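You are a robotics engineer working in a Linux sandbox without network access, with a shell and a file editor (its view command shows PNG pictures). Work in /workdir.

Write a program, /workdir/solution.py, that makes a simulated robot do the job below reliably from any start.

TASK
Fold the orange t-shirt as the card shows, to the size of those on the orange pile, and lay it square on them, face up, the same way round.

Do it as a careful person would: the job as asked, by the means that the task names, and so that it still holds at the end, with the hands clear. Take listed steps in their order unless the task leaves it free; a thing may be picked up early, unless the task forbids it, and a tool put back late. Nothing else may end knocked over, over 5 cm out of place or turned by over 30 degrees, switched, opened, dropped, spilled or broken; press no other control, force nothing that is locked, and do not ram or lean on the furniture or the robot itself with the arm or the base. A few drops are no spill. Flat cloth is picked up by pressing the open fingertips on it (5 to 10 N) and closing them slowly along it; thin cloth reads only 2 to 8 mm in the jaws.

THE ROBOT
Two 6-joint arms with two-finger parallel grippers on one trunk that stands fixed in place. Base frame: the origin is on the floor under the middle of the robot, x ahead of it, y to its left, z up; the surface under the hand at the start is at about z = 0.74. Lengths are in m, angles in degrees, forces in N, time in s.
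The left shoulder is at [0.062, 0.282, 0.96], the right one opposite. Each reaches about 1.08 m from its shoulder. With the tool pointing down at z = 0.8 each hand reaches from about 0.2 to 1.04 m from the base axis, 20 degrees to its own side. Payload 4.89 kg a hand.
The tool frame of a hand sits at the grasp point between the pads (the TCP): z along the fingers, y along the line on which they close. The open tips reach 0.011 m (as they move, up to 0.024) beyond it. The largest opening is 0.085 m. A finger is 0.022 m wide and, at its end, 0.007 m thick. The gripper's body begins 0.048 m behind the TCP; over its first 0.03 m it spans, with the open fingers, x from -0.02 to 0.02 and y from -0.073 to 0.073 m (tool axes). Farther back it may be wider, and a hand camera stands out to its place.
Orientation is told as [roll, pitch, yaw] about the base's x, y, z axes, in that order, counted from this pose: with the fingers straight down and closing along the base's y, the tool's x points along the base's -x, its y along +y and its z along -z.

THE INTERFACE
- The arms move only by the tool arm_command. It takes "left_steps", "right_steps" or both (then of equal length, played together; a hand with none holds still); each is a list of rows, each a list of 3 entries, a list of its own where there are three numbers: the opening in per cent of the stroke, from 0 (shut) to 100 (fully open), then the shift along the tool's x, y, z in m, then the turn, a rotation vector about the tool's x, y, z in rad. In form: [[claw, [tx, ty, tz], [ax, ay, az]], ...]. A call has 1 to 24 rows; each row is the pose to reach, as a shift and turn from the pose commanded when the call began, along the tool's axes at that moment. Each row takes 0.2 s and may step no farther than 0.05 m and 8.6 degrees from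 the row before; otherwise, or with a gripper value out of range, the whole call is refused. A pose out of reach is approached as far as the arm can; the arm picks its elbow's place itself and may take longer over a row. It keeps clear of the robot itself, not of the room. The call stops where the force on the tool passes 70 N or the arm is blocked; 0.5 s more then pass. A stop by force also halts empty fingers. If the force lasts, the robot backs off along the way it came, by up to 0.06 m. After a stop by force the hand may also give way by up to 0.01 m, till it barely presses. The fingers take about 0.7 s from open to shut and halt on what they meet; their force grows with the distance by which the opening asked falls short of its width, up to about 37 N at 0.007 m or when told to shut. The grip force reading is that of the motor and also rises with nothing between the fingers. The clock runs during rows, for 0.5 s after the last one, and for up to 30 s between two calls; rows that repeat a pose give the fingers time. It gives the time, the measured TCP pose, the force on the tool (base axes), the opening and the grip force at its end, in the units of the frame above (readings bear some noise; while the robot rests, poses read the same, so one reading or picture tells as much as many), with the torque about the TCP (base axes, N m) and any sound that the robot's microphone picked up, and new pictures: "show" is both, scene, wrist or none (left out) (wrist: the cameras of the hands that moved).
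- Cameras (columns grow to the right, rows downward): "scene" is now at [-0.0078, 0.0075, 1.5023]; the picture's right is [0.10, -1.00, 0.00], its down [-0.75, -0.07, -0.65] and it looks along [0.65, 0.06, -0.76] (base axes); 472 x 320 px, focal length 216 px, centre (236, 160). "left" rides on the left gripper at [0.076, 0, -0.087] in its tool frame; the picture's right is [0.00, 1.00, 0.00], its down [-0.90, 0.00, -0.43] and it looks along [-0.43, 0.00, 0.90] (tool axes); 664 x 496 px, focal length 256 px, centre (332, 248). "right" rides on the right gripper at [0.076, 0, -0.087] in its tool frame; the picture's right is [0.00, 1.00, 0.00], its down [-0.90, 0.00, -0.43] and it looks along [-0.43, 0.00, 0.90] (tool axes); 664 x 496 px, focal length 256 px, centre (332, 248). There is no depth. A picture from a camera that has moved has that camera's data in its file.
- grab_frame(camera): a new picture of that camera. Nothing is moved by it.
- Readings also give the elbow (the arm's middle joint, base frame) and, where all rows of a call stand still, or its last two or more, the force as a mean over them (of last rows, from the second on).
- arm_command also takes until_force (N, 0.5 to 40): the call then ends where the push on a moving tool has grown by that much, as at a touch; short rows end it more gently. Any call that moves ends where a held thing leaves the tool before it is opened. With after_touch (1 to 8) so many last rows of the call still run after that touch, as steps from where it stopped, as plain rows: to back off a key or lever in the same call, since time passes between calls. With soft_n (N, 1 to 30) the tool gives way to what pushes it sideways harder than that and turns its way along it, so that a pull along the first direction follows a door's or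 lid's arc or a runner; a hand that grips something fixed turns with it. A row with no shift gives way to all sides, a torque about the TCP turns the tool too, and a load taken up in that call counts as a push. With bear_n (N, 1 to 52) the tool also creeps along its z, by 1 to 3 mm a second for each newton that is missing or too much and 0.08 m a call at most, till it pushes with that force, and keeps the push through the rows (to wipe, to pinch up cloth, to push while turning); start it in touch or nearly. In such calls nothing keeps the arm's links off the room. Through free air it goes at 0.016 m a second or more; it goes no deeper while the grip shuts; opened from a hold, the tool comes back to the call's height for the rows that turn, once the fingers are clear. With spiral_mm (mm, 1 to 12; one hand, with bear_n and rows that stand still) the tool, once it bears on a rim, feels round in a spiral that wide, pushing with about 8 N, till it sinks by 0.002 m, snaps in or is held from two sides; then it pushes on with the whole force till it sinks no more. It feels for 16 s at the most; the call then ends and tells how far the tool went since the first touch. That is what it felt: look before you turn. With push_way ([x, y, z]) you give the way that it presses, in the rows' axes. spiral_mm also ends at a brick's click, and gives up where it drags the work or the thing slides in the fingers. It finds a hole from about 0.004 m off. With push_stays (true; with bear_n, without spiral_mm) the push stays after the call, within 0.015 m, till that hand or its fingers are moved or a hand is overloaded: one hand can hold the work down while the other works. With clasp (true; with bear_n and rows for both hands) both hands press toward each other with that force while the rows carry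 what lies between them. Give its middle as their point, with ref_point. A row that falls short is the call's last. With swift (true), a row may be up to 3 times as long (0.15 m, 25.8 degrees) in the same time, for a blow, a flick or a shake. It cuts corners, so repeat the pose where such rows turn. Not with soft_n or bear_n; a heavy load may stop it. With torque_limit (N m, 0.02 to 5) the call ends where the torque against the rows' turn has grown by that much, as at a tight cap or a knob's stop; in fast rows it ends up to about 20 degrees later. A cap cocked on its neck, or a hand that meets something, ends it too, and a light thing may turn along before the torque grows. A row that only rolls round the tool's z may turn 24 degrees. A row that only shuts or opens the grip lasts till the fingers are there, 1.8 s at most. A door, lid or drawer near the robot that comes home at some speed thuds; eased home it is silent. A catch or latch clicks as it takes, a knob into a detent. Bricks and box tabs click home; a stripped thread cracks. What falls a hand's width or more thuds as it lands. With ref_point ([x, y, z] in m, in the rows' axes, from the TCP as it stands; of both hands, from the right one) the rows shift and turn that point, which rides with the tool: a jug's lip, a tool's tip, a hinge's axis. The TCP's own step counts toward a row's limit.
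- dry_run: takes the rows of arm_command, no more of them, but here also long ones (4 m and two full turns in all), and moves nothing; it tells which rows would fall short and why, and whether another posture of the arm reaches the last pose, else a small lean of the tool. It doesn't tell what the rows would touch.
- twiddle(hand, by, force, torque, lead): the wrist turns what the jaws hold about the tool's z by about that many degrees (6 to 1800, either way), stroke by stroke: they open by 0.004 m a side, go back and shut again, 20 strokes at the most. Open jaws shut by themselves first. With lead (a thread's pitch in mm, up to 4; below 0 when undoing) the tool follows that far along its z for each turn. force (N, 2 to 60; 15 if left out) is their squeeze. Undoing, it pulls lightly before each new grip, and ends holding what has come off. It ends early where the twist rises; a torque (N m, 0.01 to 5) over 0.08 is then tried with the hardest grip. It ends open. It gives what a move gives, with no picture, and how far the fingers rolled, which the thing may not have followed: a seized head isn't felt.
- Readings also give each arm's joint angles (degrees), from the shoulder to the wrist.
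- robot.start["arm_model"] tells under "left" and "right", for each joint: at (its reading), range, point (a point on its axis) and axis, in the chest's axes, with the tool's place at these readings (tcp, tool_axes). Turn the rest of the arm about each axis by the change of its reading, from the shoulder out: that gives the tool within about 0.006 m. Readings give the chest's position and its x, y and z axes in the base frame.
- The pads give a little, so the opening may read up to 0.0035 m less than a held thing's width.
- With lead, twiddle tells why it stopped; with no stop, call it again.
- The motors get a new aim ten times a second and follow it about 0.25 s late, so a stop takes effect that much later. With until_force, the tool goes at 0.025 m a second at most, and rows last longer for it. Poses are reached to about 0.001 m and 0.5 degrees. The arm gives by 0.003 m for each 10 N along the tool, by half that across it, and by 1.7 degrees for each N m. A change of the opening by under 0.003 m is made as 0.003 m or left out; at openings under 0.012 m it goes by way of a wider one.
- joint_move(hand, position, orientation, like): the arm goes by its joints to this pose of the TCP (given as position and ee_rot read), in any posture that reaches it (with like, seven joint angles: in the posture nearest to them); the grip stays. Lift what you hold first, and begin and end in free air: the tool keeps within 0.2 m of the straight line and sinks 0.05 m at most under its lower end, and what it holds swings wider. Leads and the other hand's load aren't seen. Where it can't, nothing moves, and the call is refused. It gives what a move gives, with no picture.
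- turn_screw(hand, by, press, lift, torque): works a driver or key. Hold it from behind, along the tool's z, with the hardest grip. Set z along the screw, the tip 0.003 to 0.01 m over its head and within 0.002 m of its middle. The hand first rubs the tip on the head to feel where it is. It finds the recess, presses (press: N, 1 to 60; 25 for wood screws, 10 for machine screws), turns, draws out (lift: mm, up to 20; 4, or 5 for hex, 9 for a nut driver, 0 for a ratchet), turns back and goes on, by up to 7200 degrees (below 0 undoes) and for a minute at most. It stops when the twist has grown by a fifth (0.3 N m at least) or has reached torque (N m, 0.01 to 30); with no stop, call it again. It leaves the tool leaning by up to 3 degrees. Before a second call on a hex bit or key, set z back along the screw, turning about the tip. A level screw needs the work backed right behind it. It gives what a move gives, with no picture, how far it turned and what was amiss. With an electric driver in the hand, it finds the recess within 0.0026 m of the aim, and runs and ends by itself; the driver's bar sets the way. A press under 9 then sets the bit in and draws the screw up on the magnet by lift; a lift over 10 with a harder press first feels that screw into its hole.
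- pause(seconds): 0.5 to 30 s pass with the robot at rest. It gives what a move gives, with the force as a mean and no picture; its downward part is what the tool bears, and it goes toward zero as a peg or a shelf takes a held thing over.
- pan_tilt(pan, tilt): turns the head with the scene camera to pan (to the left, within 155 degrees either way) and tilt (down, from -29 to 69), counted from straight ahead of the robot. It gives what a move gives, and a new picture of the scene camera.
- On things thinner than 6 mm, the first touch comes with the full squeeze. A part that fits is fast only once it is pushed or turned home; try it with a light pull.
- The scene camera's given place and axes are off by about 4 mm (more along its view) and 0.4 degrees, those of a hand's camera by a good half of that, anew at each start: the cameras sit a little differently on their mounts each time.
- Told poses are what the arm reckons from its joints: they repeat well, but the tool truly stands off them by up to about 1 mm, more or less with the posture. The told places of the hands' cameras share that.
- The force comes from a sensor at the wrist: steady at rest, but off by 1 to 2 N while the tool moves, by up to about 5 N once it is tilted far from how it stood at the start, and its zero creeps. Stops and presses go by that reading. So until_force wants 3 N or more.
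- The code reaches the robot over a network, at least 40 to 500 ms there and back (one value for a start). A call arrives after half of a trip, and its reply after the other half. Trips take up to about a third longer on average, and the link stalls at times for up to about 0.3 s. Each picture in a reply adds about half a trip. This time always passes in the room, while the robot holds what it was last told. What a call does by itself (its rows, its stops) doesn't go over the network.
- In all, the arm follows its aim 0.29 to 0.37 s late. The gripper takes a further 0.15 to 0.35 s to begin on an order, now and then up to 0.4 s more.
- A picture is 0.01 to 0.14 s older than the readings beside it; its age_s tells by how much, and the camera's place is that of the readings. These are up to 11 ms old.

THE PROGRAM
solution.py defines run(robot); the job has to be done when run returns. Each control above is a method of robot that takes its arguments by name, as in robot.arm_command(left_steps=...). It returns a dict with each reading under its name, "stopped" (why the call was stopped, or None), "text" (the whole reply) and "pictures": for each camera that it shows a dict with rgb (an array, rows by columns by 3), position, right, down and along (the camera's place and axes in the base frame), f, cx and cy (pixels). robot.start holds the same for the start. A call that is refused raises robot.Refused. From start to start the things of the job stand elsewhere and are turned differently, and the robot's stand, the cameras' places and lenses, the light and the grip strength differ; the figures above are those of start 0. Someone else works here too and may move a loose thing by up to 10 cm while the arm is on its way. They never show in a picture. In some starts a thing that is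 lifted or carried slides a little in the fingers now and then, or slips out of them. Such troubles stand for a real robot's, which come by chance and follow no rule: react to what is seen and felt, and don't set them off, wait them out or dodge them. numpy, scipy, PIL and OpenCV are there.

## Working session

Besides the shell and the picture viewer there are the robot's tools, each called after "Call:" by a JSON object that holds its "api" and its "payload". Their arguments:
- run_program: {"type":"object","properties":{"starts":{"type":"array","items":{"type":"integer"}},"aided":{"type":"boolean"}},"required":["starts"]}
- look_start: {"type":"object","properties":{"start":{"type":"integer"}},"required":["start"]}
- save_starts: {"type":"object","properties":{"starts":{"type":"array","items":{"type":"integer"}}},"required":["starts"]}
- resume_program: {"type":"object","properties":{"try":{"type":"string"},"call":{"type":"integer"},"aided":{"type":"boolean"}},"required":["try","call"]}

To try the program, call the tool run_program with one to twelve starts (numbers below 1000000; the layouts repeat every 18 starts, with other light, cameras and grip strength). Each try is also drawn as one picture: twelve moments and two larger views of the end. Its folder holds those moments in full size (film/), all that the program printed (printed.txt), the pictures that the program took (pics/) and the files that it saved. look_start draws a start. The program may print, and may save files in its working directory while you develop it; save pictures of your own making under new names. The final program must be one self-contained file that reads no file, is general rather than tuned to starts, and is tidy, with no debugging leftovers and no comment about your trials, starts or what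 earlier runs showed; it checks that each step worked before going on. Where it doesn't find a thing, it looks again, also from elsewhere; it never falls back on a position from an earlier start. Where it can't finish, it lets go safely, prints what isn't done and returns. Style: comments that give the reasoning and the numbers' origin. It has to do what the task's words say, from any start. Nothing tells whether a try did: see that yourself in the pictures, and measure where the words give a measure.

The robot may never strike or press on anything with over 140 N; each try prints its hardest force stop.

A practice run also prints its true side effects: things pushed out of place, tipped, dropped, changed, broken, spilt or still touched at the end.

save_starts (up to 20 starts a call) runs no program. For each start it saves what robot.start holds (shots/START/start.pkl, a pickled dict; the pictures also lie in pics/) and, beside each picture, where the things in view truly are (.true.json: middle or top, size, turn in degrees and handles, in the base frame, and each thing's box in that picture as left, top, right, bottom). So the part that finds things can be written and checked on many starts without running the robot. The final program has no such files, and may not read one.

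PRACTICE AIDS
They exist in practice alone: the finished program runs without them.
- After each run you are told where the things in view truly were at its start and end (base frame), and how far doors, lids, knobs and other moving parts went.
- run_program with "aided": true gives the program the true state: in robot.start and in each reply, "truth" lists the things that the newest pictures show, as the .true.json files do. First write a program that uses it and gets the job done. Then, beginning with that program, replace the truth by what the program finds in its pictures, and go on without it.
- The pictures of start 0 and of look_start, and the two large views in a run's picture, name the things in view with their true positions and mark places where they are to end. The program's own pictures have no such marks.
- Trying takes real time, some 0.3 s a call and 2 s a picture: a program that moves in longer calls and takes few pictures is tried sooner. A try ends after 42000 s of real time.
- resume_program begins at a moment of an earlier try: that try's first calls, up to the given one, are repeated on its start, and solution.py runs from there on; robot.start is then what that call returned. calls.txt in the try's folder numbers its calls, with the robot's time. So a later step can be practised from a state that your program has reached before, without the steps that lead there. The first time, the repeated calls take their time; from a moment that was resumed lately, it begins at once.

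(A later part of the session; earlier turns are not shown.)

View /workdir/dev/out/b.png

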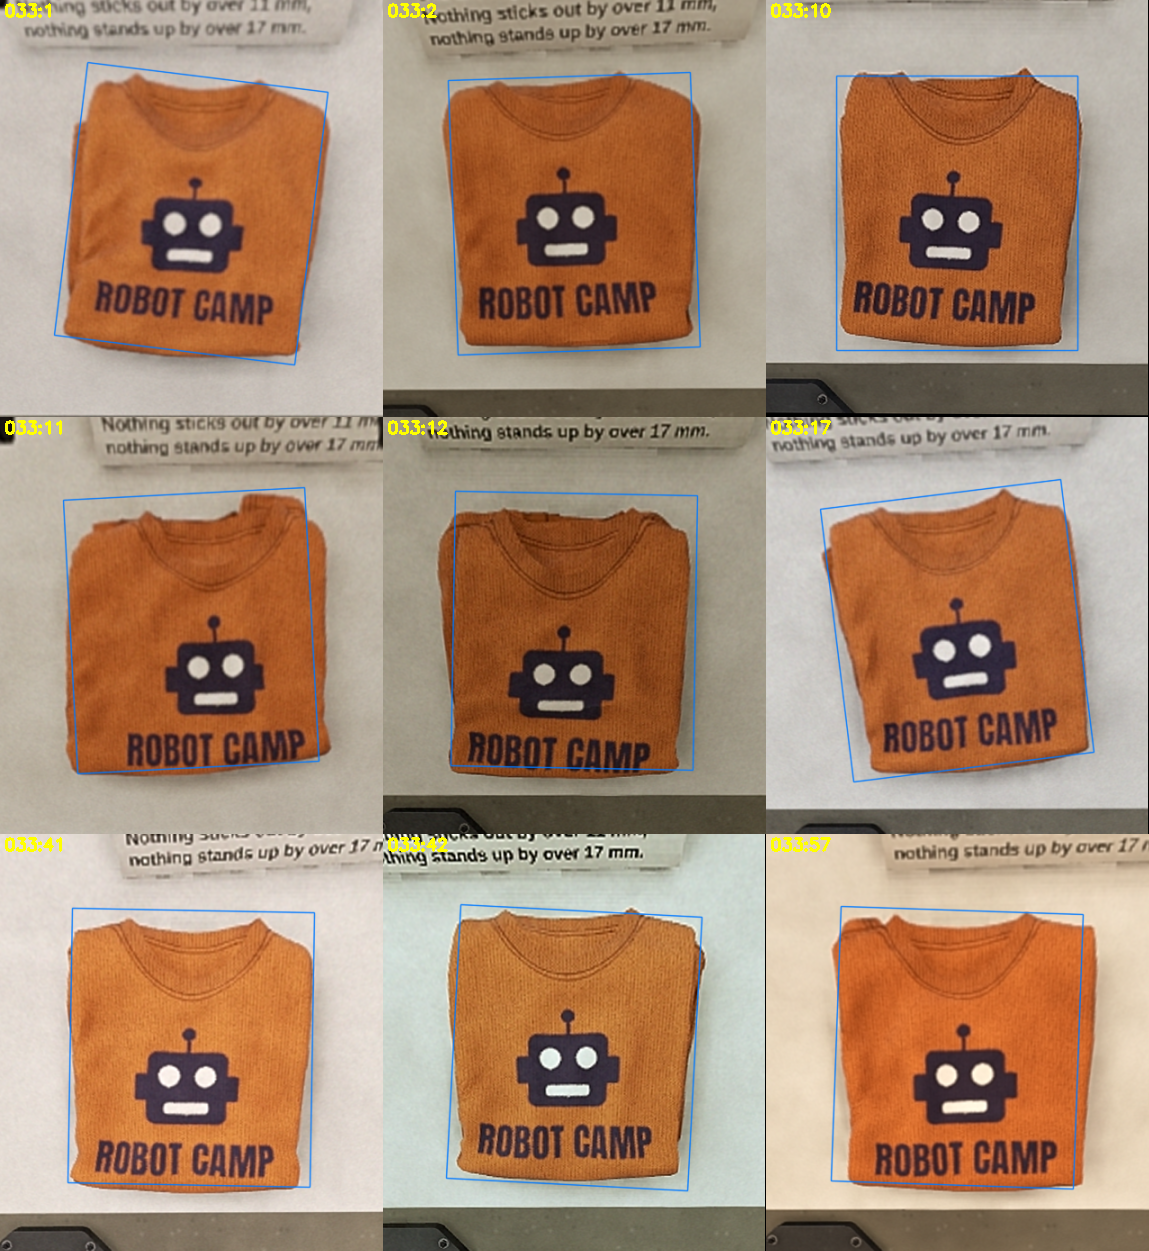

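View /workdir/dev/out/a.png

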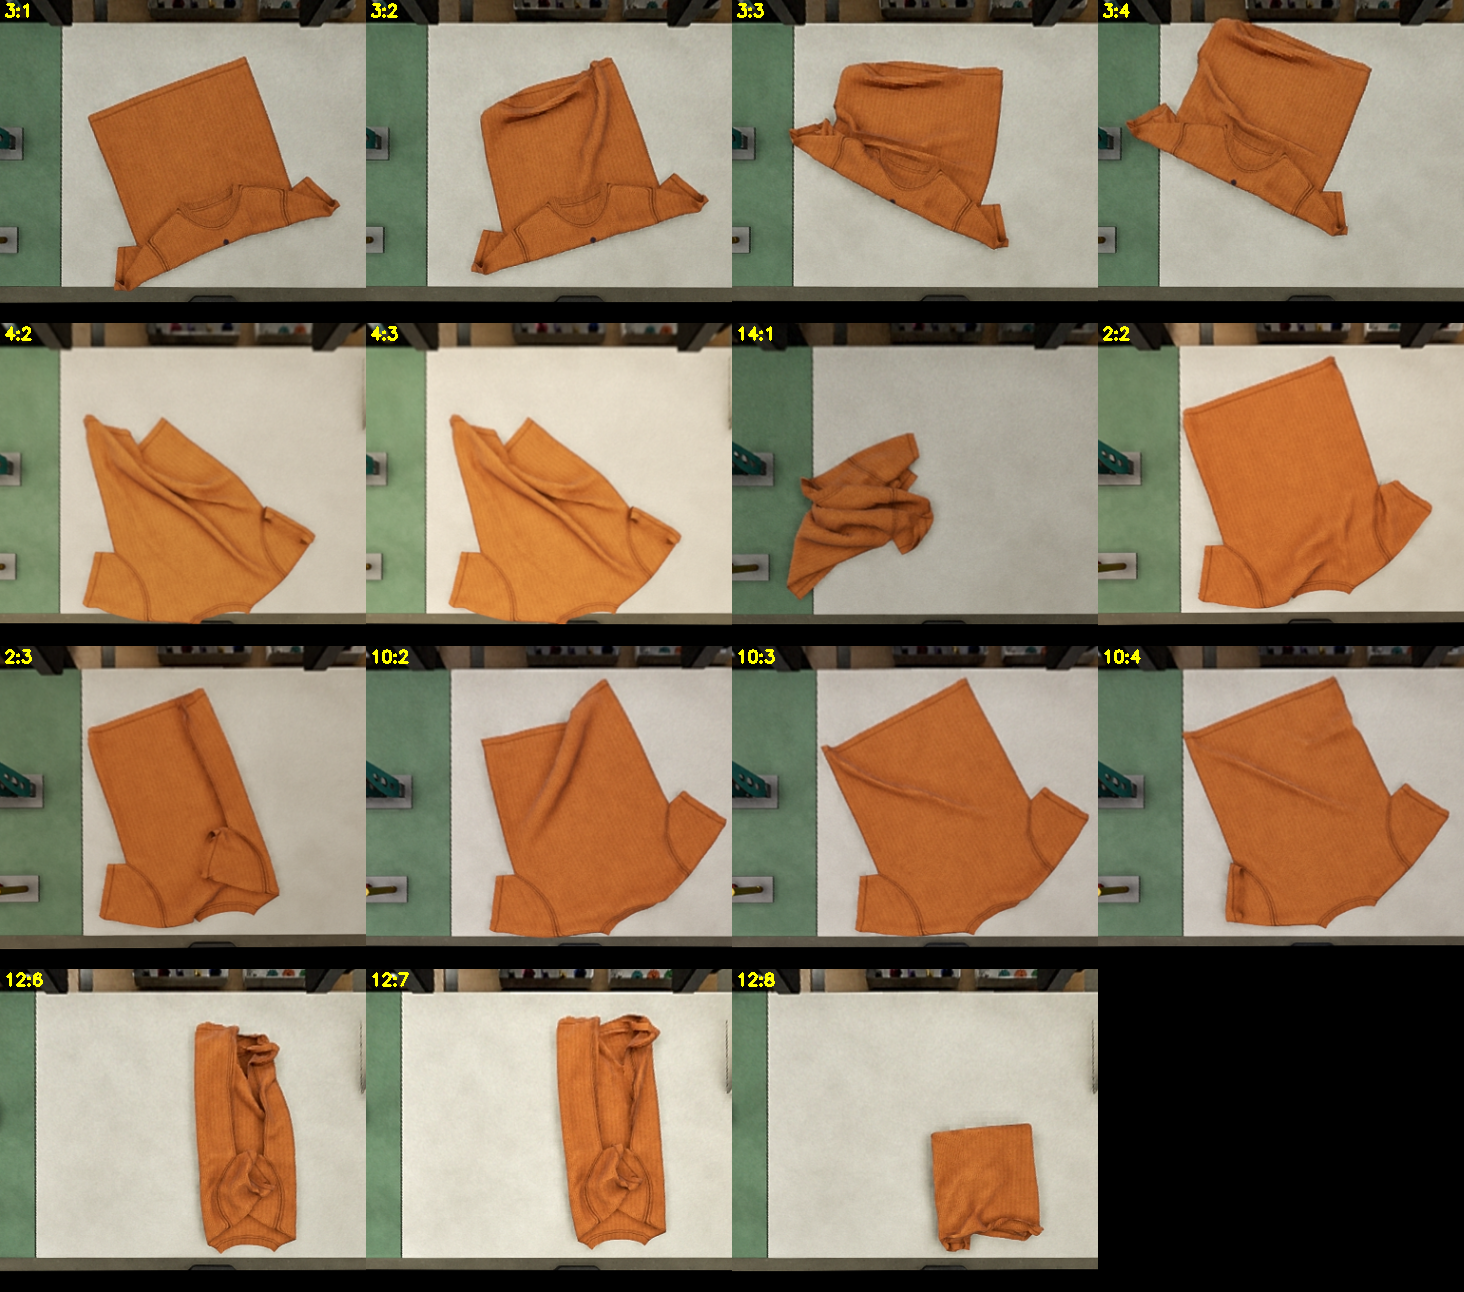

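```bash
cd /workdir/dev; wc -l src/*.py; cat src/d_job.py
```

```text
  137 src/a_head.py
  149 src/b_vision.py
  167 src/c_arms.py
  574 src/d_job.py
   11 src/z_run.py
 1038 total
# ----------------------------------------------------------------- the job

# The shirt is spread with its collar toward the robot and its hem turned this far to the
# left. Then the right hand can take either cuff and the left one either corner of the hem
# without the arms crossing.
ASKEW = 21.0
BEND = 0.004        # the bend of a fold takes up this much cloth on either side of its line
TRIES = 5           # for each step; laying the shirt flat takes two of them at best
VIEWPOINTS = ((0.64, 0.13), (0.60, 0.0), (0.68, 0.26))     # of the left hand, 0.47 over the table


class Job:
    """The card's steps, and what has been seen of the room.

    `near`, `far` and `left` are the table's edges and `card` is the card's left edge.
    `shirt` is the shirt's outline in the last picture (`view`), `frame` its axes with the
    origin at the collar, and `place` where it is to be spread. `pile` has its origin in the
    middle of the pile's near end; `length` and `width` are the pile's size.
    """

    def __init__(self, robot):
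        self.arms = Arms(robot)
        self.pile = None
        self.left_to_do = ["face down", "sides in", "hem to top", "turn over onto the pile"]

    def do(self):
        self.survey()
        self.repeat(self.lay_flat, self.is_flat)
        self.left_to_do.pop(0)
        self.repeat(lambda: self.side_in(-1), lambda: not self.parts_out(-1))
        self.repeat(lambda: self.side_in(1), lambda: not self.parts_out(1))
        self.left_to_do.pop(0)
        self.repeat(self.square_up, self.is_square)
        self.repeat(self.hem_to_top, self.is_halved)
        self.left_to_do.pop(0)
        self.repeat(self.turn_over)
        self.pat()
        self.inspect()
        self.left_to_do.pop(0)

    def repeat(self, step, done=None):
        """Do a step until the next look shows it done; without `done`, until it has no mishap."""
        why = "the step did not come out right"
        for _ in range(TRIES):
            try:
                step()
                if done is None:
                    return
            except Mishap as mishap:
                why = str(mishap)
                self.let_go()
            self.look()
            if done and done():
                return
        raise Trouble(why)

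    def let_go(self):
        """Take what a hand still holds back the way it came, so that it lies much as it lay;
        then open the hands and lift them clear."""
        arms = self.arms
        if any(arms.holds(hand) for hand in HANDS):
            arms.retrace()
        arms.set_opening(HANDS, 45)
        arms.move({hand: [arms.raised(hand, 0.06)] for hand in HANDS}, step=0.03)

    # ---- looking

    def overview(self, viewpoint=VIEWPOINTS[0], right_y=-0.42):
        """Raise the left hand over the table and the right one over the pile."""
        arms = self.arms
        right_y = self.pile.at(0.12, 0)[1] if self.pile else right_y
        goals = {"left": (flat(viewpoint, 1.21), about(Y, -3) @ down(), 100),
                 "right": (np.array([0.61, right_y, 1.10]), down(), 100)}
        # The last pose is given twice, so that the cameras have come to rest.
        arms.move({hand: [(aloft(hand, arms.aim[hand][0]),), goal, goal] for hand, goal in goals.items()})

    def cloth_on_table(self, pic, z):
        """Orange things on the table that are at least two thirds as large as a folded shirt."""
        return [outline for outline in orange_outlines(pic, z) if area(outline) > 0.035
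                and outline[:, 0].min() < self.far - 0.05 and outline[:, 1].min() < self.left - 0.05]

    def find_shirt(self, pic):
        outlines = [outline for outline in self.cloth_on_table(pic, CLOTH)
                    if not self.pile or inside(outline, self.pile.at(0.12, 0))[0] < 0]
        if outlines:
            self.view, self.shirt = pic, resampled(max(outlines, key=area))
        return bool(outlines)

    def look(self, viewpoints=VIEWPOINTS, wanted=lambda shirt: True):
        for viewpoint in viewpoints:
            self.overview(viewpoint)
            if self.find_shirt(self.arms.picture("left")) and wanted(self.shirt):
                return
        raise Trouble("the shirt is not to be seen, or not the part of it that is needed")

    def find_pile(self):
        """Measure the pile, which is the orange rectangle beside the shirt. From above, its
        outline is that of its rounded edges, at about 0.016 under its top."""
        for right_y in (None, -0.30, -0.52):
            if right_y:
                self.pile = None
                self.overview(right_y=right_y)
            for outline in self.cloth_on_table(self.arms.picture("right"), PILE_TOP - 0.016):
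                frame, length, width = boxed(outline, 0)
                if (inside(self.shirt, outline.mean(0))[0] < -0.05 and max(length, width) < 0.28
                        and area(outline) > 0.85 * length * width):
                    self.pile, self.length, self.width = frame, length, width
                    self.pile_edge = frame.local(resampled(outline, 0.006))
                    return
        raise Trouble("the orange pile is not to be seen")

    def pile_left(self):
        return self.pile.at(*self.pile_edge.T)[:, 1].max()

    def survey(self):
        """Find table, card, shirt and pile, and choose the place to spread the shirt in."""
        edges = None
        for viewpoint in VIEWPOINTS:
            self.overview(viewpoint)
            pic = self.arms.picture("left")
            edges = edges or table_edges(pic)
            # A card that shows from none of these places is not in the way.
            self.card = card_edge(pic, edges[1]) if edges else -np.inf
            if np.isfinite(self.card):
                break
        if not edges:
            raise Trouble("the table is not to be seen")
        self.near, self.far, self.left = edges
        if not self.find_shirt(pic):
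            self.look(VIEWPOINTS[::-1])
        self.find_pile()
        # Lying askew, the shirt reaches 0.525 ahead of its collar, 0.215 to the right and 0.342
        # to the left. It has to clear the pile, and the hand at its hem has to clear the card.
        y = max(self.pile_left() + 0.232, self.card + 0.158, min(self.left - 0.338, 0.012))
        self.place = self.frame = Frame((self.far - 0.547, y), ASKEW)

    def locate(self, edges, share=90, within=0.015):
        """Fit these edges of the flat shirt to its outline. Tells whether that share of them fit."""
        frame, miss = searched(edges, self.shirt, self.frame)
        if np.percentile(miss, share) > within:
            return False
        self.frame = frame
        return True

    def is_face_up(self):
        """The print covers a hundredth of the rumpled front, or more; the back is plain."""
        return len(print_on(self.view, self.shirt, CLOTH)) * 0.004 ** 2 > 0.004 * area(self.shirt)

    # ---- handling cloth

    def approach(self, poses):
        """Bring the hands to these poses just over the shirt, and make sure from there
        that nobody has moved it since the last look."""
        arms = self.arms
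        arms.go({hand: [(aloft(hand, pose[0]), *pose[1:]), pose] for hand, pose in poses.items()}, show="wrist")
        bare = (self.near, self.pile_left() + 0.01), (self.far - 0.01, self.left)
        pictures = arms.reply["pictures"]
        shares = [agreement(pictures[hand], self.shirt, pose[0][:2], bare) for hand, pose in poses.items()]
        if np.mean(shares) < 0.8:
            raise Mishap("the shirt has been moved")

    def press(self, hands, force):
        arms = self.arms
        for _ in range(8):
            arms.move({hand: [(), (), ()] for hand in hands}, bear_n=force)
            if all(arms.force(hand)[2] > 0.6 * force for hand in hands):
                return
        raise Mishap("the fingers did not meet the cloth")

    def pinch(self, grips, opening, least=EMPTY, creep=0.005):
        """Press the open tips on the cloth at each hand's (point, axes, inward), shut them and
        lift a little. A hand that holds less than `least` tries again, `creep` farther inward."""
        arms = self.arms
        self.approach({hand: (tips_at(point, axes, 0.04), axes, opening) for hand, (point, axes, _) in grips.items()})
        for _ in range(3):
            arms.go({hand: [(tips_at(point, axes, 0.005),)] for hand, (point, axes, _) in grips.items()})
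            self.press(grips, 7)
            arms.move({hand: [(None, None, 0)] for hand in grips}, bear_n=7)
            arms.move({hand: [arms.raised(hand, 0.014)] for hand in grips}, step=0.007)
            grips = {hand: (point + creep * inward, axes, inward) for hand, (point, axes, inward) in grips.items()
                     if not arms.holds(hand, least)}
            if not grips:
                return
            least = EMPTY
            arms.set_opening(grips, opening)
            arms.go({hand: [(tips_at(point, axes, 0.035), axes)] for hand, (point, axes, _) in grips.items()})
        raise Mishap("the cloth could not be pinched up")

    def lay(self, goals, step, far_enough=lambda: True):
        """Lay cloth down through these goals. If it slips from one hand, the other finishes alone."""
        try:
            self.arms.go(goals, step)
        except Slip:
            if not far_enough():
                raise
            self.arms.go({hand: goal[-1:] for hand, goal in goals.items()}, step)

    def fold(self, grips, lines, way, low, **pinching):
        """Carry the cloth from each hand's point along `way`, in an arc over that hand's line,
        and let it go `low` above the table at the point's mirror image. A grip is given as
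        (point, axes with the fingers upright, axes as they lean for the pinch)."""
        arms, hinge, sweep = self.arms, np.cross(Z, flat(way)), 0.03
        self.pinch({hand: (point, leaning, way) for hand, (point, _, leaning) in grips.items()}, **pinching)
        goals = {}
        for hand, (point, upright, leaning) in grips.items():
            travel = 2 * ((lines[hand] - point) @ way - BEND)
            # The hand rolls with the cloth by 35 degrees, or as far as its reach allows,
            # so that the edge in the jaws falls forward and not back under the flap.
            rolled = [about(hinge, roll) @ about(flat(way), lean) @ upright
                      for roll in range(35, -1, -5) for lean in (0, 8, -8, 16, -16)]
            beyond = point + way * (travel + sweep)
            last = next((axes for axes in rolled if stretch(hand, tips_at(beyond, axes, 0.06), axes) < 0.803), leaning)
            turn = Rotation.from_matrix(last @ leaning.T).as_rotvec()
            goals[hand] = []
            for t in np.linspace(0, 1, 9)[1:]:
                axes = Rotation.from_rotvec(turn * t).as_matrix() @ leaning
                # At three quarters of a half circle's height the flap stays slack and drags nothing along.
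                height = 0.75 * travel / 2 * np.sin(np.pi * t) + low * t
                goals[hand].append((tips_at(point + way * travel * (1 - np.cos(np.pi * t)) / 2, axes, height), axes))
        # Cloth that slips out before the line falls back, and after it falls on: the other hand does the same.
        self.lay(goals, 0.03, lambda: np.mean([(arms.aim[hand][0][:2] - lines[hand]) @ way for hand in grips]) > 0)
        arms.set_opening(grips, 35)
        # Leaving forward, the open fingers brush the edge flat.
        arms.move({hand: [(goal[-1][0] + flat(sweep * way),), (goal[-1][0] + flat((sweep + 0.01) * way, 0.04),)]
                   for hand, goal in goals.items()}, step=0.02)

    def tug(self, hand, place):
        """Draw a corner that has fallen short, the nearest one of the outline, out to this place."""
        arms, marks = self.arms, self.shirt[corners(self.shirt)]
        corner = marks[np.argmin(np.linalg.norm(marks - place, axis=1))]
        inward = unit(self.shirt[np.linalg.norm(self.shirt - corner, axis=1) < 0.04].mean(0) - corner)
        # The jaws gather some 0.006 of the cloth, so they go that much farther.
        spot, goal = corner + 0.018 * inward, place + 0.012 * unit(corner - place)
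        axes = leaned(hand, goal, down(self.frame.angle))
        self.pinch({hand: (spot, axes, inward)}, 30)
        arms.go({hand: [(tips_at(spot, axes, 0.03),), (tips_at(goal, axes, 0.012),)]}, step=0.02)
        arms.set_opening([hand], 40)
        arms.move({hand: [arms.raised(hand, 0.05)]}, step=0.025)

    # ---- step 1: face down

    def lay_flat(self):
        if self.is_face_up():
            self.face_down()
        elif stray := self.stray_corner():
            self.tug(*stray)
        elif self.locate(LOWER_BODY):
            self.spread()
        else:
            raise Trouble("the shirt lies in a heap")

    def stray_corner(self):
        """The hand and the place for a corner of the hem, or a peak of the collar, that is missing
        from an otherwise flat shirt; or None. Peaks that are over 0.08 off are left to `spread`."""
        if self.locate(BODY, share=40, within=0.008):
            for hand, (along, across), most in (("left", HEM, np.inf), ("right", PEAK, 0.08)):
                for place in self.frame.at(along, (across, -across)):
                    if 0.025 < -inside(self.shirt, place)[0] < most:
                        return hand, place
        return None

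    def is_flat(self):
        """Face down in its place, with hem, sides and shoulders where the flat shirt has them."""
        return (not self.is_face_up() and self.locate(BODY) and self.frame.is_near(self.place, 0.04, 8)
                and area(self.shirt) > 0.17)    # 0.183 in all, less a sleeve that is tucked under

    def face_down(self):
        """Lift the shirt by the tops of its sleeves, so that it hangs out, and lay it down toward
        the robot: hem first and farthest. What lay with its collar away is thereby turned over."""
        arms = self.arms
        if shoulder_lines(self.shirt) is None:
            self.look(VIEWPOINTS[1:], shoulder_lines)
        lines, grips = shoulder_lines(self.shirt), {}
        if lines[0][-1, 1] > lines[1][-1, 1]:
            raise Trouble("the shirt's collar points to the robot, so the hands cannot turn it face down")
        for hand, line in zip(("right", "left"), lines):
            k = len(line) - 17      # 0.032 from the sleeve's tip, clear of its hem
            along = unit(line[k + 8] - line[k - 16])
            inward = SIDE[hand] * np.array([-along[1], along[0]])
            point = line[k] + 0.006 * inward
            axes = closing_along(along, 20 * SIDE[hand])
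            grips[hand] = point, leaned(hand, point, about(axes[:, 1], -16) @ axes), inward
        self.pinch(grips, 36)

        held = (0.146, 0.223)       # where the sleeves' tops come to lie as the shoulder line sags
        hang = HEM[0] - held[0] + 0.03
< truncated lines 294-326 >
...ps_at(point, axes, height), axes

        arms.go({hand: [holding(hand, now, held - 0.02, 0.06), holding(hand, now, crease + 0.20, 0.24, 25),
                        holding(hand, now, crease - 0.09, top, 25), (), (), ()] for hand in HANDS})
        self.frame = self.place
        self.lay({hand: [holding(hand, now, crease + 0.14, top - 0.05, 25), holding(hand, self.place, 0.36, 0.14, 28),
                         holding(hand, self.place, held - 0.04, 0.035), holding(hand, self.place, held, 0.010)]
                  for hand in HANDS}, 0.03)
        arms.set_opening(HANDS, 40)
        arms.move({hand: [arms.raised(hand, 0.05)] for hand in HANDS}, step=0.025)

    # ---- step 2: sides in

    def parts_out(self, side):
        """Where each hand has to pinch what still lies out on this side (1: left, -1: right):
        the right hand the cuff, the left one the corner of the hem."""
        frame, spots = self.frame, {}
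        edge = frame.local(self.shirt) * (1, side)
        out = edge[edge[:, 1] > self.width / 2 + 0.035]
        sleeve = edge[(edge[:, 0] < 0.28) & (edge[:, 1] > 0.1)]
        if (out[:, 0] < 0.25).any():
            # Go in from the cuff's tip until there is cloth under the whole width of a finger.
            for across in np.arange(sleeve[:, 1].max() - 0.014, 0.12, -0.001):
                chord = sleeve[sleeve[:, 1] > across - 0.011, 0]
                if np.ptp(chord) > 0.044:
                    break
            spots["right"] = frame.at((chord.min() + chord.max()) / 2, side * across)
        corner = out[abs(out[:, 0] - (HEM[0] - 0.032)) < 0.015]
        if len(corner):
            spots["left"] = frame.at(HEM[0] - 0.032, side * (np.median(corner[:, 1]) - 0.014))
        return spots

    def side_in(self, side):
        """Fold one side over the back, along a line half the pile's width from the middle."""
        # The right side goes first. Where a side is half folded already, nothing fits and the frame stays.
        self.locate(BODY[BODY[:, 1] > -0.09] if side > 0 else BODY)
        self.find_pile()
        frame, lines = self.frame, {}
        along, across = frame.local(self.shirt).T
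        # At the hem a fold flares by some 0.004, so it is made that much narrower there.
        for hand, at, half in (("right", 0.12, self.width / 2), ("left", 0.40, self.width / 2 - 0.004)):
            if side > 0:
                # A pinch draws the shirt along, so the first fold lies about 0.008 short of half
                # the width. What it is off from that, the second fold makes up for.
                first = -np.median(across[(abs(along - at) < 0.05) & (across < 0)])
                half += np.clip(self.width / 2 - 0.008 - first, -0.012, 0.012)
            lines[hand] = frame.at(0, side * half)
        upright = down(frame.angle)
        grips = {hand: (spot, upright, leaned(hand, spot, upright)) for hand, spot in self.parts_out(side).items()}
        if grips:
            self.fold(grips, lines, -side * frame.v, 0.02, opening=24)

    # ---- step 3: hem to top

    def strip(self):
        frame = strip_in(self.shirt, self.frame.angle)
        if frame is None:
            raise Trouble("the shirt no longer lies as a straight strip")
        self.frame = frame
        return frame

    def square_place(self):
        """Straight ahead, with the collar at the table's near edge: there both hands reach the hem."""
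        return Frame((self.near - 0.006, max(0.0, self.pile_left() + 0.15, self.card + 0.18)), 0)

    def is_square(self):
        return self.strip().is_near(self.square_place(), 0.025, 5)

    def square_up(self):
        """Slide the strip there under both hands' finger tips, which grip better than the table does."""
        arms, now, goal = self.arms, self.strip(), self.square_place()
        spots = {"right": (0.09, -0.06), "left": (0.37, -0.06)}

        def pose(hand, t, lift):
            frame = Frame(now.origin + t * (goal.origin - now.origin), now.angle + t * (goal.angle - now.angle))
            return tips_at(frame.at(*spots[hand]), down(frame.angle), lift), down(frame.angle), 30

        self.approach({hand: pose(hand, 0, 0.06) for hand in HANDS})
        arms.go({hand: [pose(hand, 0, 0.009)] for hand in HANDS})
        self.press(HANDS, 4)
        lifts = {hand: arms.aim[hand][0][2] - pose(hand, 0, 0)[0][2] for hand in HANDS}
        arms.move({hand: [pose(hand, t, lifts[hand]) for t in (1 / 3, 2 / 3, 1)] for hand in HANDS},
                  step=0.015, bear_n=4)
        arms.move({hand: [arms.raised(hand, 0.05)] for hand in HANDS}, step=0.025)

    def hem_to_top(self):
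        """One finger stands on the table beyond the hem and pushes all four layers into the jaws."""
        strip, grips = self.strip(), {}
        along, across = strip.local(self.shirt).T
        sides = {hand: abs(np.median(across[(abs(along - HEM[0] + 0.03) < 0.015) & (across * SIDE[hand] > 0)]))
                 for hand in HANDS}
        if not sum(sides.values()) > 0.17:      # any narrower, and the hands would touch
            self.tug("left", strip.at(HEM[0], SIDE[min(sides, key=sides.get)] * self.width / 2))
            return
        for hand in HANDS:
            corner = SIDE[hand] * (sides[hand] - 0.016)
            hem = along[(along > 0.35) & (abs(across - corner) < 0.011)].max()
            # The open tips are 0.036 apart, so the far one comes down 0.005 beyond the hem.
            point = strip.at(hem - 0.013, corner)
            # The hands lean apart, to keep their cameras clear of each other.
            upright, first = (about(flat(strip.u), -lean * SIDE[hand]) @ down(strip.angle - 90) for lean in (8, 4))
            leaning = about(flat(strip.v), 4) @ first
            grips[hand] = point, upright, reaching(hand, flat(point, TABLE + 0.04), leaning)
        # The jaws gather cloth and the leaving fingers draw it on, which brings the hem 0.016
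        # past its mirror image. It is to end just short of the collar's peaks.
        line = strip.at(HEM[0] / 2 + 0.009, 0)
        self.fold(grips, dict.fromkeys(HANDS, line), -strip.u, 0.03, opening=42, least=0.0015)

    def is_halved(self):
        """A full rectangle of the pile's size, give or take the loose edges that hang straight later."""
        _, length, width = boxed(self.shirt, self.frame.angle)
        return (abs(length - self.length) < 0.045 and abs(width - self.width) < 0.04
                and area(self.shirt) > 0.8 * length * width)

    # ---- step 4: turn over

    def turn_over(self):
        self.take_pack()
        self.lay_on_pile()

    def take_pack(self):
        """Take the folded shirt by the corners of its last fold. With the hands tilted, the far
        finger scrapes along the table and under the fold, while the near one stays above it."""
        arms = self.arms
        if not self.is_halved():
            raise Trouble("the shirt has come unfolded")
        self.find_pile()
        outline = resampled(min(self.cloth_on_table(self.view, CLOTH + 0.006),
                                key=lambda o: np.linalg.norm(o.mean(0) - self.shirt.mean(0))))
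        box = boxed(outline, self.frame.angle)[0]
        # The collar is hidden under the hem, so its place is kept unless the pack has been moved.
        frame = self.frame if box.is_near(self.frame, 0.025, 10) else box
        along, across = frame.local(outline).T
        nose = (along > 0.15) & (abs(across) < 0.08)
        length = np.polyfit(across[nose], along[nose], 1)[1]
        left, right = (np.median(across[(abs(along - length + 0.04) < 0.02) & (across * s > 0)]) for s in (1, -1))
        self.frame = Frame(frame.at(0, (left + right) / 2), frame.angle)
        self.folded, self.span = length, (left - right) / 2 - 0.019

        def pose(hand, along, lift, gap):
            """The pose that puts the far finger's tip there; open tips draw back by up to 0.013."""
            axes = self.pack_axes(hand, self.frame, -20)
            outward = axes[:, 1] * np.sign(axes[:2, 1] @ self.frame.u)
            finger = tips_at(self.frame.at(along, SIDE[hand] * self.span), axes, lift)
            return finger - gap / 2 * outward + 0.013 * (gap / STROKE) ** 2 * axes[:, 2], axes, 100 * gap / STROKE

        first, last, gap = length + 0.006, length - 0.028, 0.052
        self.approach({hand: pose(hand, first, 0.04, gap) for hand in HANDS})
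        arms.go({hand: [pose(hand, first, 0.001, gap)] for hand in HANDS})
        arms.go({hand: [()] for hand in HANDS})
        for parts in ((0.12, 0.24, 0.36, 0.48, 0.6, 0.72), (1,)):
            arms.move({hand: [pose(hand, first + t * (last - first), 0.003 * t * t - 0.001, gap * (1 - t))
                              for t in parts] for hand in HANDS})
        arms.move({hand: [arms.raised(hand, 0.02)] for hand in HANDS}, step=0.01)
        # All eight layers read 0.007; with half of them the pack would fall open.
        if not all(arms.holds(hand, 0.0045) for hand in HANDS):
            raise Mishap("the hands did not get all of the fold")

    @staticmethod
    def pack_axes(hand, frame, pitch, splay=6):
        """Closing along the shirt, with the cameras outward and the hands leaning apart."""
        return about(Z, frame.angle) @ about(Y, -pitch) @ about(X, -SIDE[hand] * splay) @ down(-90 * SIDE[hand])

    def follow_pile(self):
        """Past the hanging shirt the right camera sees the pile's near and right edges.
        If they fit well at another place, somebody has moved the pile."""
        edge = self.pile_edge
        edge = edge[(edge[:, 0] < 0.02) & (edge[:, 1] < self.width / 2 - 0.04)
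                    | (edge[:, 0] < 0.18) & (edge[:, 1] < 0.02 - self.width / 2)]
        outlines = self.cloth_on_table(self.arms.picture("right"), PILE_TOP - 0.016)
        if outlines:
            frame, miss = searched(edge, np.vstack([resampled(outline) for outline in outlines]), self.pile)
            if miss.mean() < 0.0025 and not frame.is_near(self.pile, 0.018, 8):
                self.pile = frame

    def lay_on_pile(self):
        """Let the pack hang from its fold, set its collar end on the pile's far end and lay the
        rest down toward the robot. So it turns over, and its collar lies where the pile's do."""
        arms, hang = self.arms, PILE_TOP + self.folded - 0.008

        def holding(hand, frame, along, z, pitch):
            point = flat(frame.at(along, SIDE[hand] * self.span), z)
            # Over the pile the left arm reaches across the right one and needs more room.
            axes = self.pack_axes(hand, frame, pitch, 12 if frame is self.pile and hand == "left" else 6)
            axes = reaching(hand, point, axes)
            return point - TIP * axes[:, 2], axes

        def over_pile(*poses):
            return {hand: [holding(hand, self.pile, *pose) for pose in poses] for hand in HANDS}

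        def farthest():
            """How far along the pile the hands go: just past its end, if the left one reaches."""
            return next((along for along in np.arange(self.length + 0.028, 0.1, -0.004)
                         if stretch("left", *holding("left", self.pile, along, hang + 0.02, 35)) < 0.8125), 0.1)

        arms.go({hand: [holding(hand, self.frame, self.folded - 0.035, TABLE + 0.06, -20),
                        holding(hand, self.frame, 0.14, TABLE + 0.19, 0),
                        holding(hand, self.frame, 0.10, hang + 0.04, 15)] for hand in HANDS}, step=0.03)
        arms.go(over_pile((farthest() - 0.08, hang + 0.04, 30)), step=0.03)
        self.follow_pile()
        first = farthest()
        # The jaws hold the cloth this far inside the fold, which is to end over the pile's near edge.
        last = (self.length - self.folded) / 2 + 0.040
        drop = hang - PILE_TOP
        descent = ((last - 0.012 + 0.55 * drop, PILE_TOP + 0.62 * drop, 30),
                   (last - 0.012 + 0.2 * drop, PILE_TOP + 0.28 * drop, 20), (last, PILE_TOP + 0.022, 20))
        if first > self.length:
            arms.go(over_pile(*[(first, hang + 0.03, 35)] * 3), step=0.02)
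            self.lay(over_pile((first, hang, 35), *descent), 0.02)
        else:
            # The far end is out of reach. A quick move swings the collar out ahead of the hands,
            # as on a pendulum, and they dip to set it down at the end of its swing. The more
            # they fall short, the longer the move and the deeper the dip.
            short = min((self.length - first) / 0.033, 1)
            run_up, dip = flat((0.07 + 0.03 * short) * self.pile.u), (0.045 + 0.02 * short) * Z
            ends = {hand: holding(hand, self.pile, first, hang + 0.025, 35) for hand in HANDS}
            arms.go({hand: [(end - run_up, axes)] for hand, (end, axes) in ends.items()}, step=0.02)
            arms.robot.pause(seconds=1.5)       # two swings of the pack, for it to hang still
            arms.go({hand: [(end - run_up / 2,), (end,), (end - dip,)] for hand, (end, _) in ends.items()},
                    step=0.14, swift=True)
            self.lay(over_pile(*descent), 0.02)
        arms.set_opening(HANDS, 45)
        # The lower fingers lie under the fold: they are drawn out before they rise.
        arms.move({hand: [(arms.aim[hand][0] - flat(0.035 * self.pile.u, -0.01),),
                          (arms.aim[hand][0] - flat(0.045 * self.pile.u, -0.08),)] for hand in HANDS}, step=0.02)

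    def pat(self):
        """Press the air out of the folds with light touches of the open finger tips."""
        arms, axes = self.arms, down(self.pile.angle + 90)
        self.overview()

        def pose(spot, height):
            """At this opening the tips are 0.06 apart and drawn back by 0.006."""
            return tips_at(self.pile.at(*spot), axes, PILE_TOP - TABLE + height - 0.0064), axes, 70

        rise = []
        for spot in ((0.06, 0.075), (0.06, 0), (0.06, -0.075), (0.18, -0.075), (0.18, 0), (0.18, 0.075)):
            arms.go({"right": [*rise, pose(spot, 0.06), pose(spot, 0.04)]})
            arms.move({"right": [pose(spot, 0.012)]}, until_force=4)
            rise = [pose(spot, 0.06)]
        arms.go({"right": rise})

    def inspect(self):
        """The pile's outline must hardly have grown, and the print on top must lie toward its near end."""
        self.overview()
        pic, z = self.arms.picture("right"), PILE_TOP + 0.01
        tops = [outline for outline in self.cloth_on_table(pic, z) if inside(outline, self.pile.at(0.12, 0))[0] > 0]
        if not tops:
            raise Trouble("the pile is not to be seen")
        edge = self.pile.local(tops[0]) - (self.length / 2, 0)
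        over = (abs(edge) - (self.length / 2, self.width / 2)).max()
        ink = print_on(pic, tops[0], z)
        if over > 0.025:
            raise Trouble(f"the shirt lies on the pile, but stands {1000 * over:.0f} mm over its edge")
        if len(ink) < 100 or self.pile.local(ink.mean(0))[0] > self.length / 2:
            raise Trouble("the shirt lies on the pile, but its print does not show as the pile's did")
```

```bash
cd /workdir/dev; cat src/a_head.py src/z_run.py; cat mk.sh
```

```text
"""Fold the orange t-shirt as the card shows and lay it on the pile.

The card's steps are: face down, sides in, hem to top, turn over. Each step is
planned from a hand camera's picture and checked in the next one.
Lengths are in metres, angles in degrees, openings in per cent of the stroke.
"""
import cv2
import numpy as np
from scipy.spatial import cKDTree
from scipy.spatial.transform import Rotation

HANDS = ("left", "right")
SIDE = {"left": 1, "right": -1}
X, Y, Z = np.eye(3)

TABLE = 0.7405          # height at which the finger tips meet the table
CLOTH = TABLE + 0.002   # top of the flat shirt: two layers of 1 mm
PILE_TOP = 0.781        # two folded shirts of 0.02 each
TIP = 0.024             # shut finger tips reach this far beyond the TCP
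STROKE = 0.085          # the jaws' largest opening
EMPTY = 0.0011          # jaws that read less hold no fold of cloth, not even of one layer

# The shirt laid flat, as (along, across) from the point between the collar's peaks.
PEAK = np.array([0.0, 0.058])
SEAM = np.array([0.043, 0.153])
SLEEVE_TIP = np.array([0.119, 0.276])
HEM = np.array([0.494, 0.177])
SHOULDER_LINE = float(np.linalg.norm(SLEEVE_TIP - PEAK))


class Trouble(Exception):
    """The job cannot go on."""


class Mishap(Trouble):
    """A step went wrong, but may be tried again after a fresh look."""


class Slip(Mishap):
    """The cloth has left a hand."""


# ---------------------------------------------------------------- geometry

def unit(v):
    return np.asarray(v, float) / np.linalg.norm(v)


def about(axis, degrees):
    return Rotation.from_rotvec(unit(axis) * np.radians(degrees)).as_matrix()


def down(yaw=0.0):
    """Tool axes with the fingers straight down; at yaw 0 they close along y."""
    return about(Z, yaw) @ np.diag([-1.0, 1.0, -1.0])


def heading(v):
    return float(np.degrees(np.arctan2(v[1], v[0])))


def wrap(degrees, period=360.0):
    return (degrees + period / 2) % period - period / 2


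def flat(v, z=0.0):
    return np.array([v[0], v[1], z])


class Frame:
    """Axes in the table's plane: u along the shirt, v to the left of u."""

    def __init__(self, origin, angle):
        self.origin, self.angle = np.array(origin, float), float(angle)
        self.u, self.v = about(Z, angle)[:2, :2].T

    def at(self, along, across):
        return self.origin + np.multiply.outer(along, self.u) + np.multiply.outer(across, self.v)

    def local(self, points):
        return (np.asarray(points) - self.origin) @ np.array([self.u, self.v]).T

    def is_near(self, other, distance, degrees):
        return np.linalg.norm(self.origin - other.origin) < distance and abs(self.angle - other.angle) < degrees


def area(outline):
    return cv2.contourArea(np.float32(outline))


def resampled(outline, step=0.002):
    """The closed outline, anticlockwise, with evenly spaced points."""
    if cv2.contourArea(np.float32(outline), True) < 0:
        outline = outline[::-1]
    ring = np.vstack([outline, outline[:1]])
    s = np.r_[0, np.cumsum(np.linalg.norm(np.diff(ring, axis=0), axis=1))]
    t = np.arange(0, s[-1], step)
    return np.c_[np.interp(t, s, ring[:, 0]), np.interp(t, s, ring[:, 1])]


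def inside(outline, points):
    """How far the points lie inside the outline (negative: outside)."""
    ring = np.float32(outline)
    return np.array([cv2.pointPolygonTest(ring, (float(x), float(y)), True)
                     for x, y in np.atleast_2d(points)])


def boxed(outline, angle):
    """The smallest rectangle round an outline: its frame, with the origin in the middle
    of one end and u nearest to this angle, its length and its width."""
    turn = cv2.minAreaRect(np.float32(outline))[2]
    axes = Frame((0, 0), angle + wrap(turn - angle, 90))
    low, high = axes.local(outline).min(0), axes.local(outline).max(0)
    return Frame(axes.at(low[0], (low[1] + high[1]) / 2), axes.angle), *(high - low)


def fitted(model, outline, guess):
    """The frame near `guess` in which the model's edge points lie on the outline,
    and how far each stays from it. Points that fit badly get less and less say."""
    tree, frame = cKDTree(outline), guess
    for slack in np.geomspace(0.04, 0.004, 40):
        miss, index = tree.query(frame.at(*model.T))
        weight = 1 / (1 + (miss / slack) ** 2)
        mine, theirs = np.average(model, 0, weight), np.average(outline[index], 0, weight)
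        (xx, xy), (yx, yy) = ((model - mine).T * weight) @ (outline[index] - theirs)
        angle = heading((xx + yy, xy - yx))
        frame = Frame(theirs - Frame((0, 0), angle).at(*mine), angle)
    return frame, tree.query(frame.at(*model.T))[0]


def searched(model, outline, guess):
    """The best fit from nine guesses, so that a thing moved by 0.1 is found as well."""
    shifts = (0, -0.07, 0.07)
    fits = [fitted(model, outline, Frame(guess.origin + (x, y), guess.angle)) for x in shifts for y in shifts]
    return min(fits, key=lambda fit: np.minimum(fit[1], 0.02).mean())




def run(robot):
    job = Job(robot)
    try:
        job.do()
    # The last three arise where an outline lacks the part that is to be measured.
    except (Trouble, robot.Refused, ValueError, IndexError, TypeError) as trouble:
        job.let_go()
        job.overview()
        print(f"Not done: {', '.join(job.left_to_do)} ({trouble}).")
#!/bin/bash
# usage: mk.sh experiment.py   (no argument: the clean program)
cd /workdir/dev
if [ -z "$1" ]; then cat src/*.py > ../solution.py; else cat src/*.py harness.py "$1" > ../solution.py; fi
python -m py_compile ../solution.py && rm -rf ../__pycache__
```

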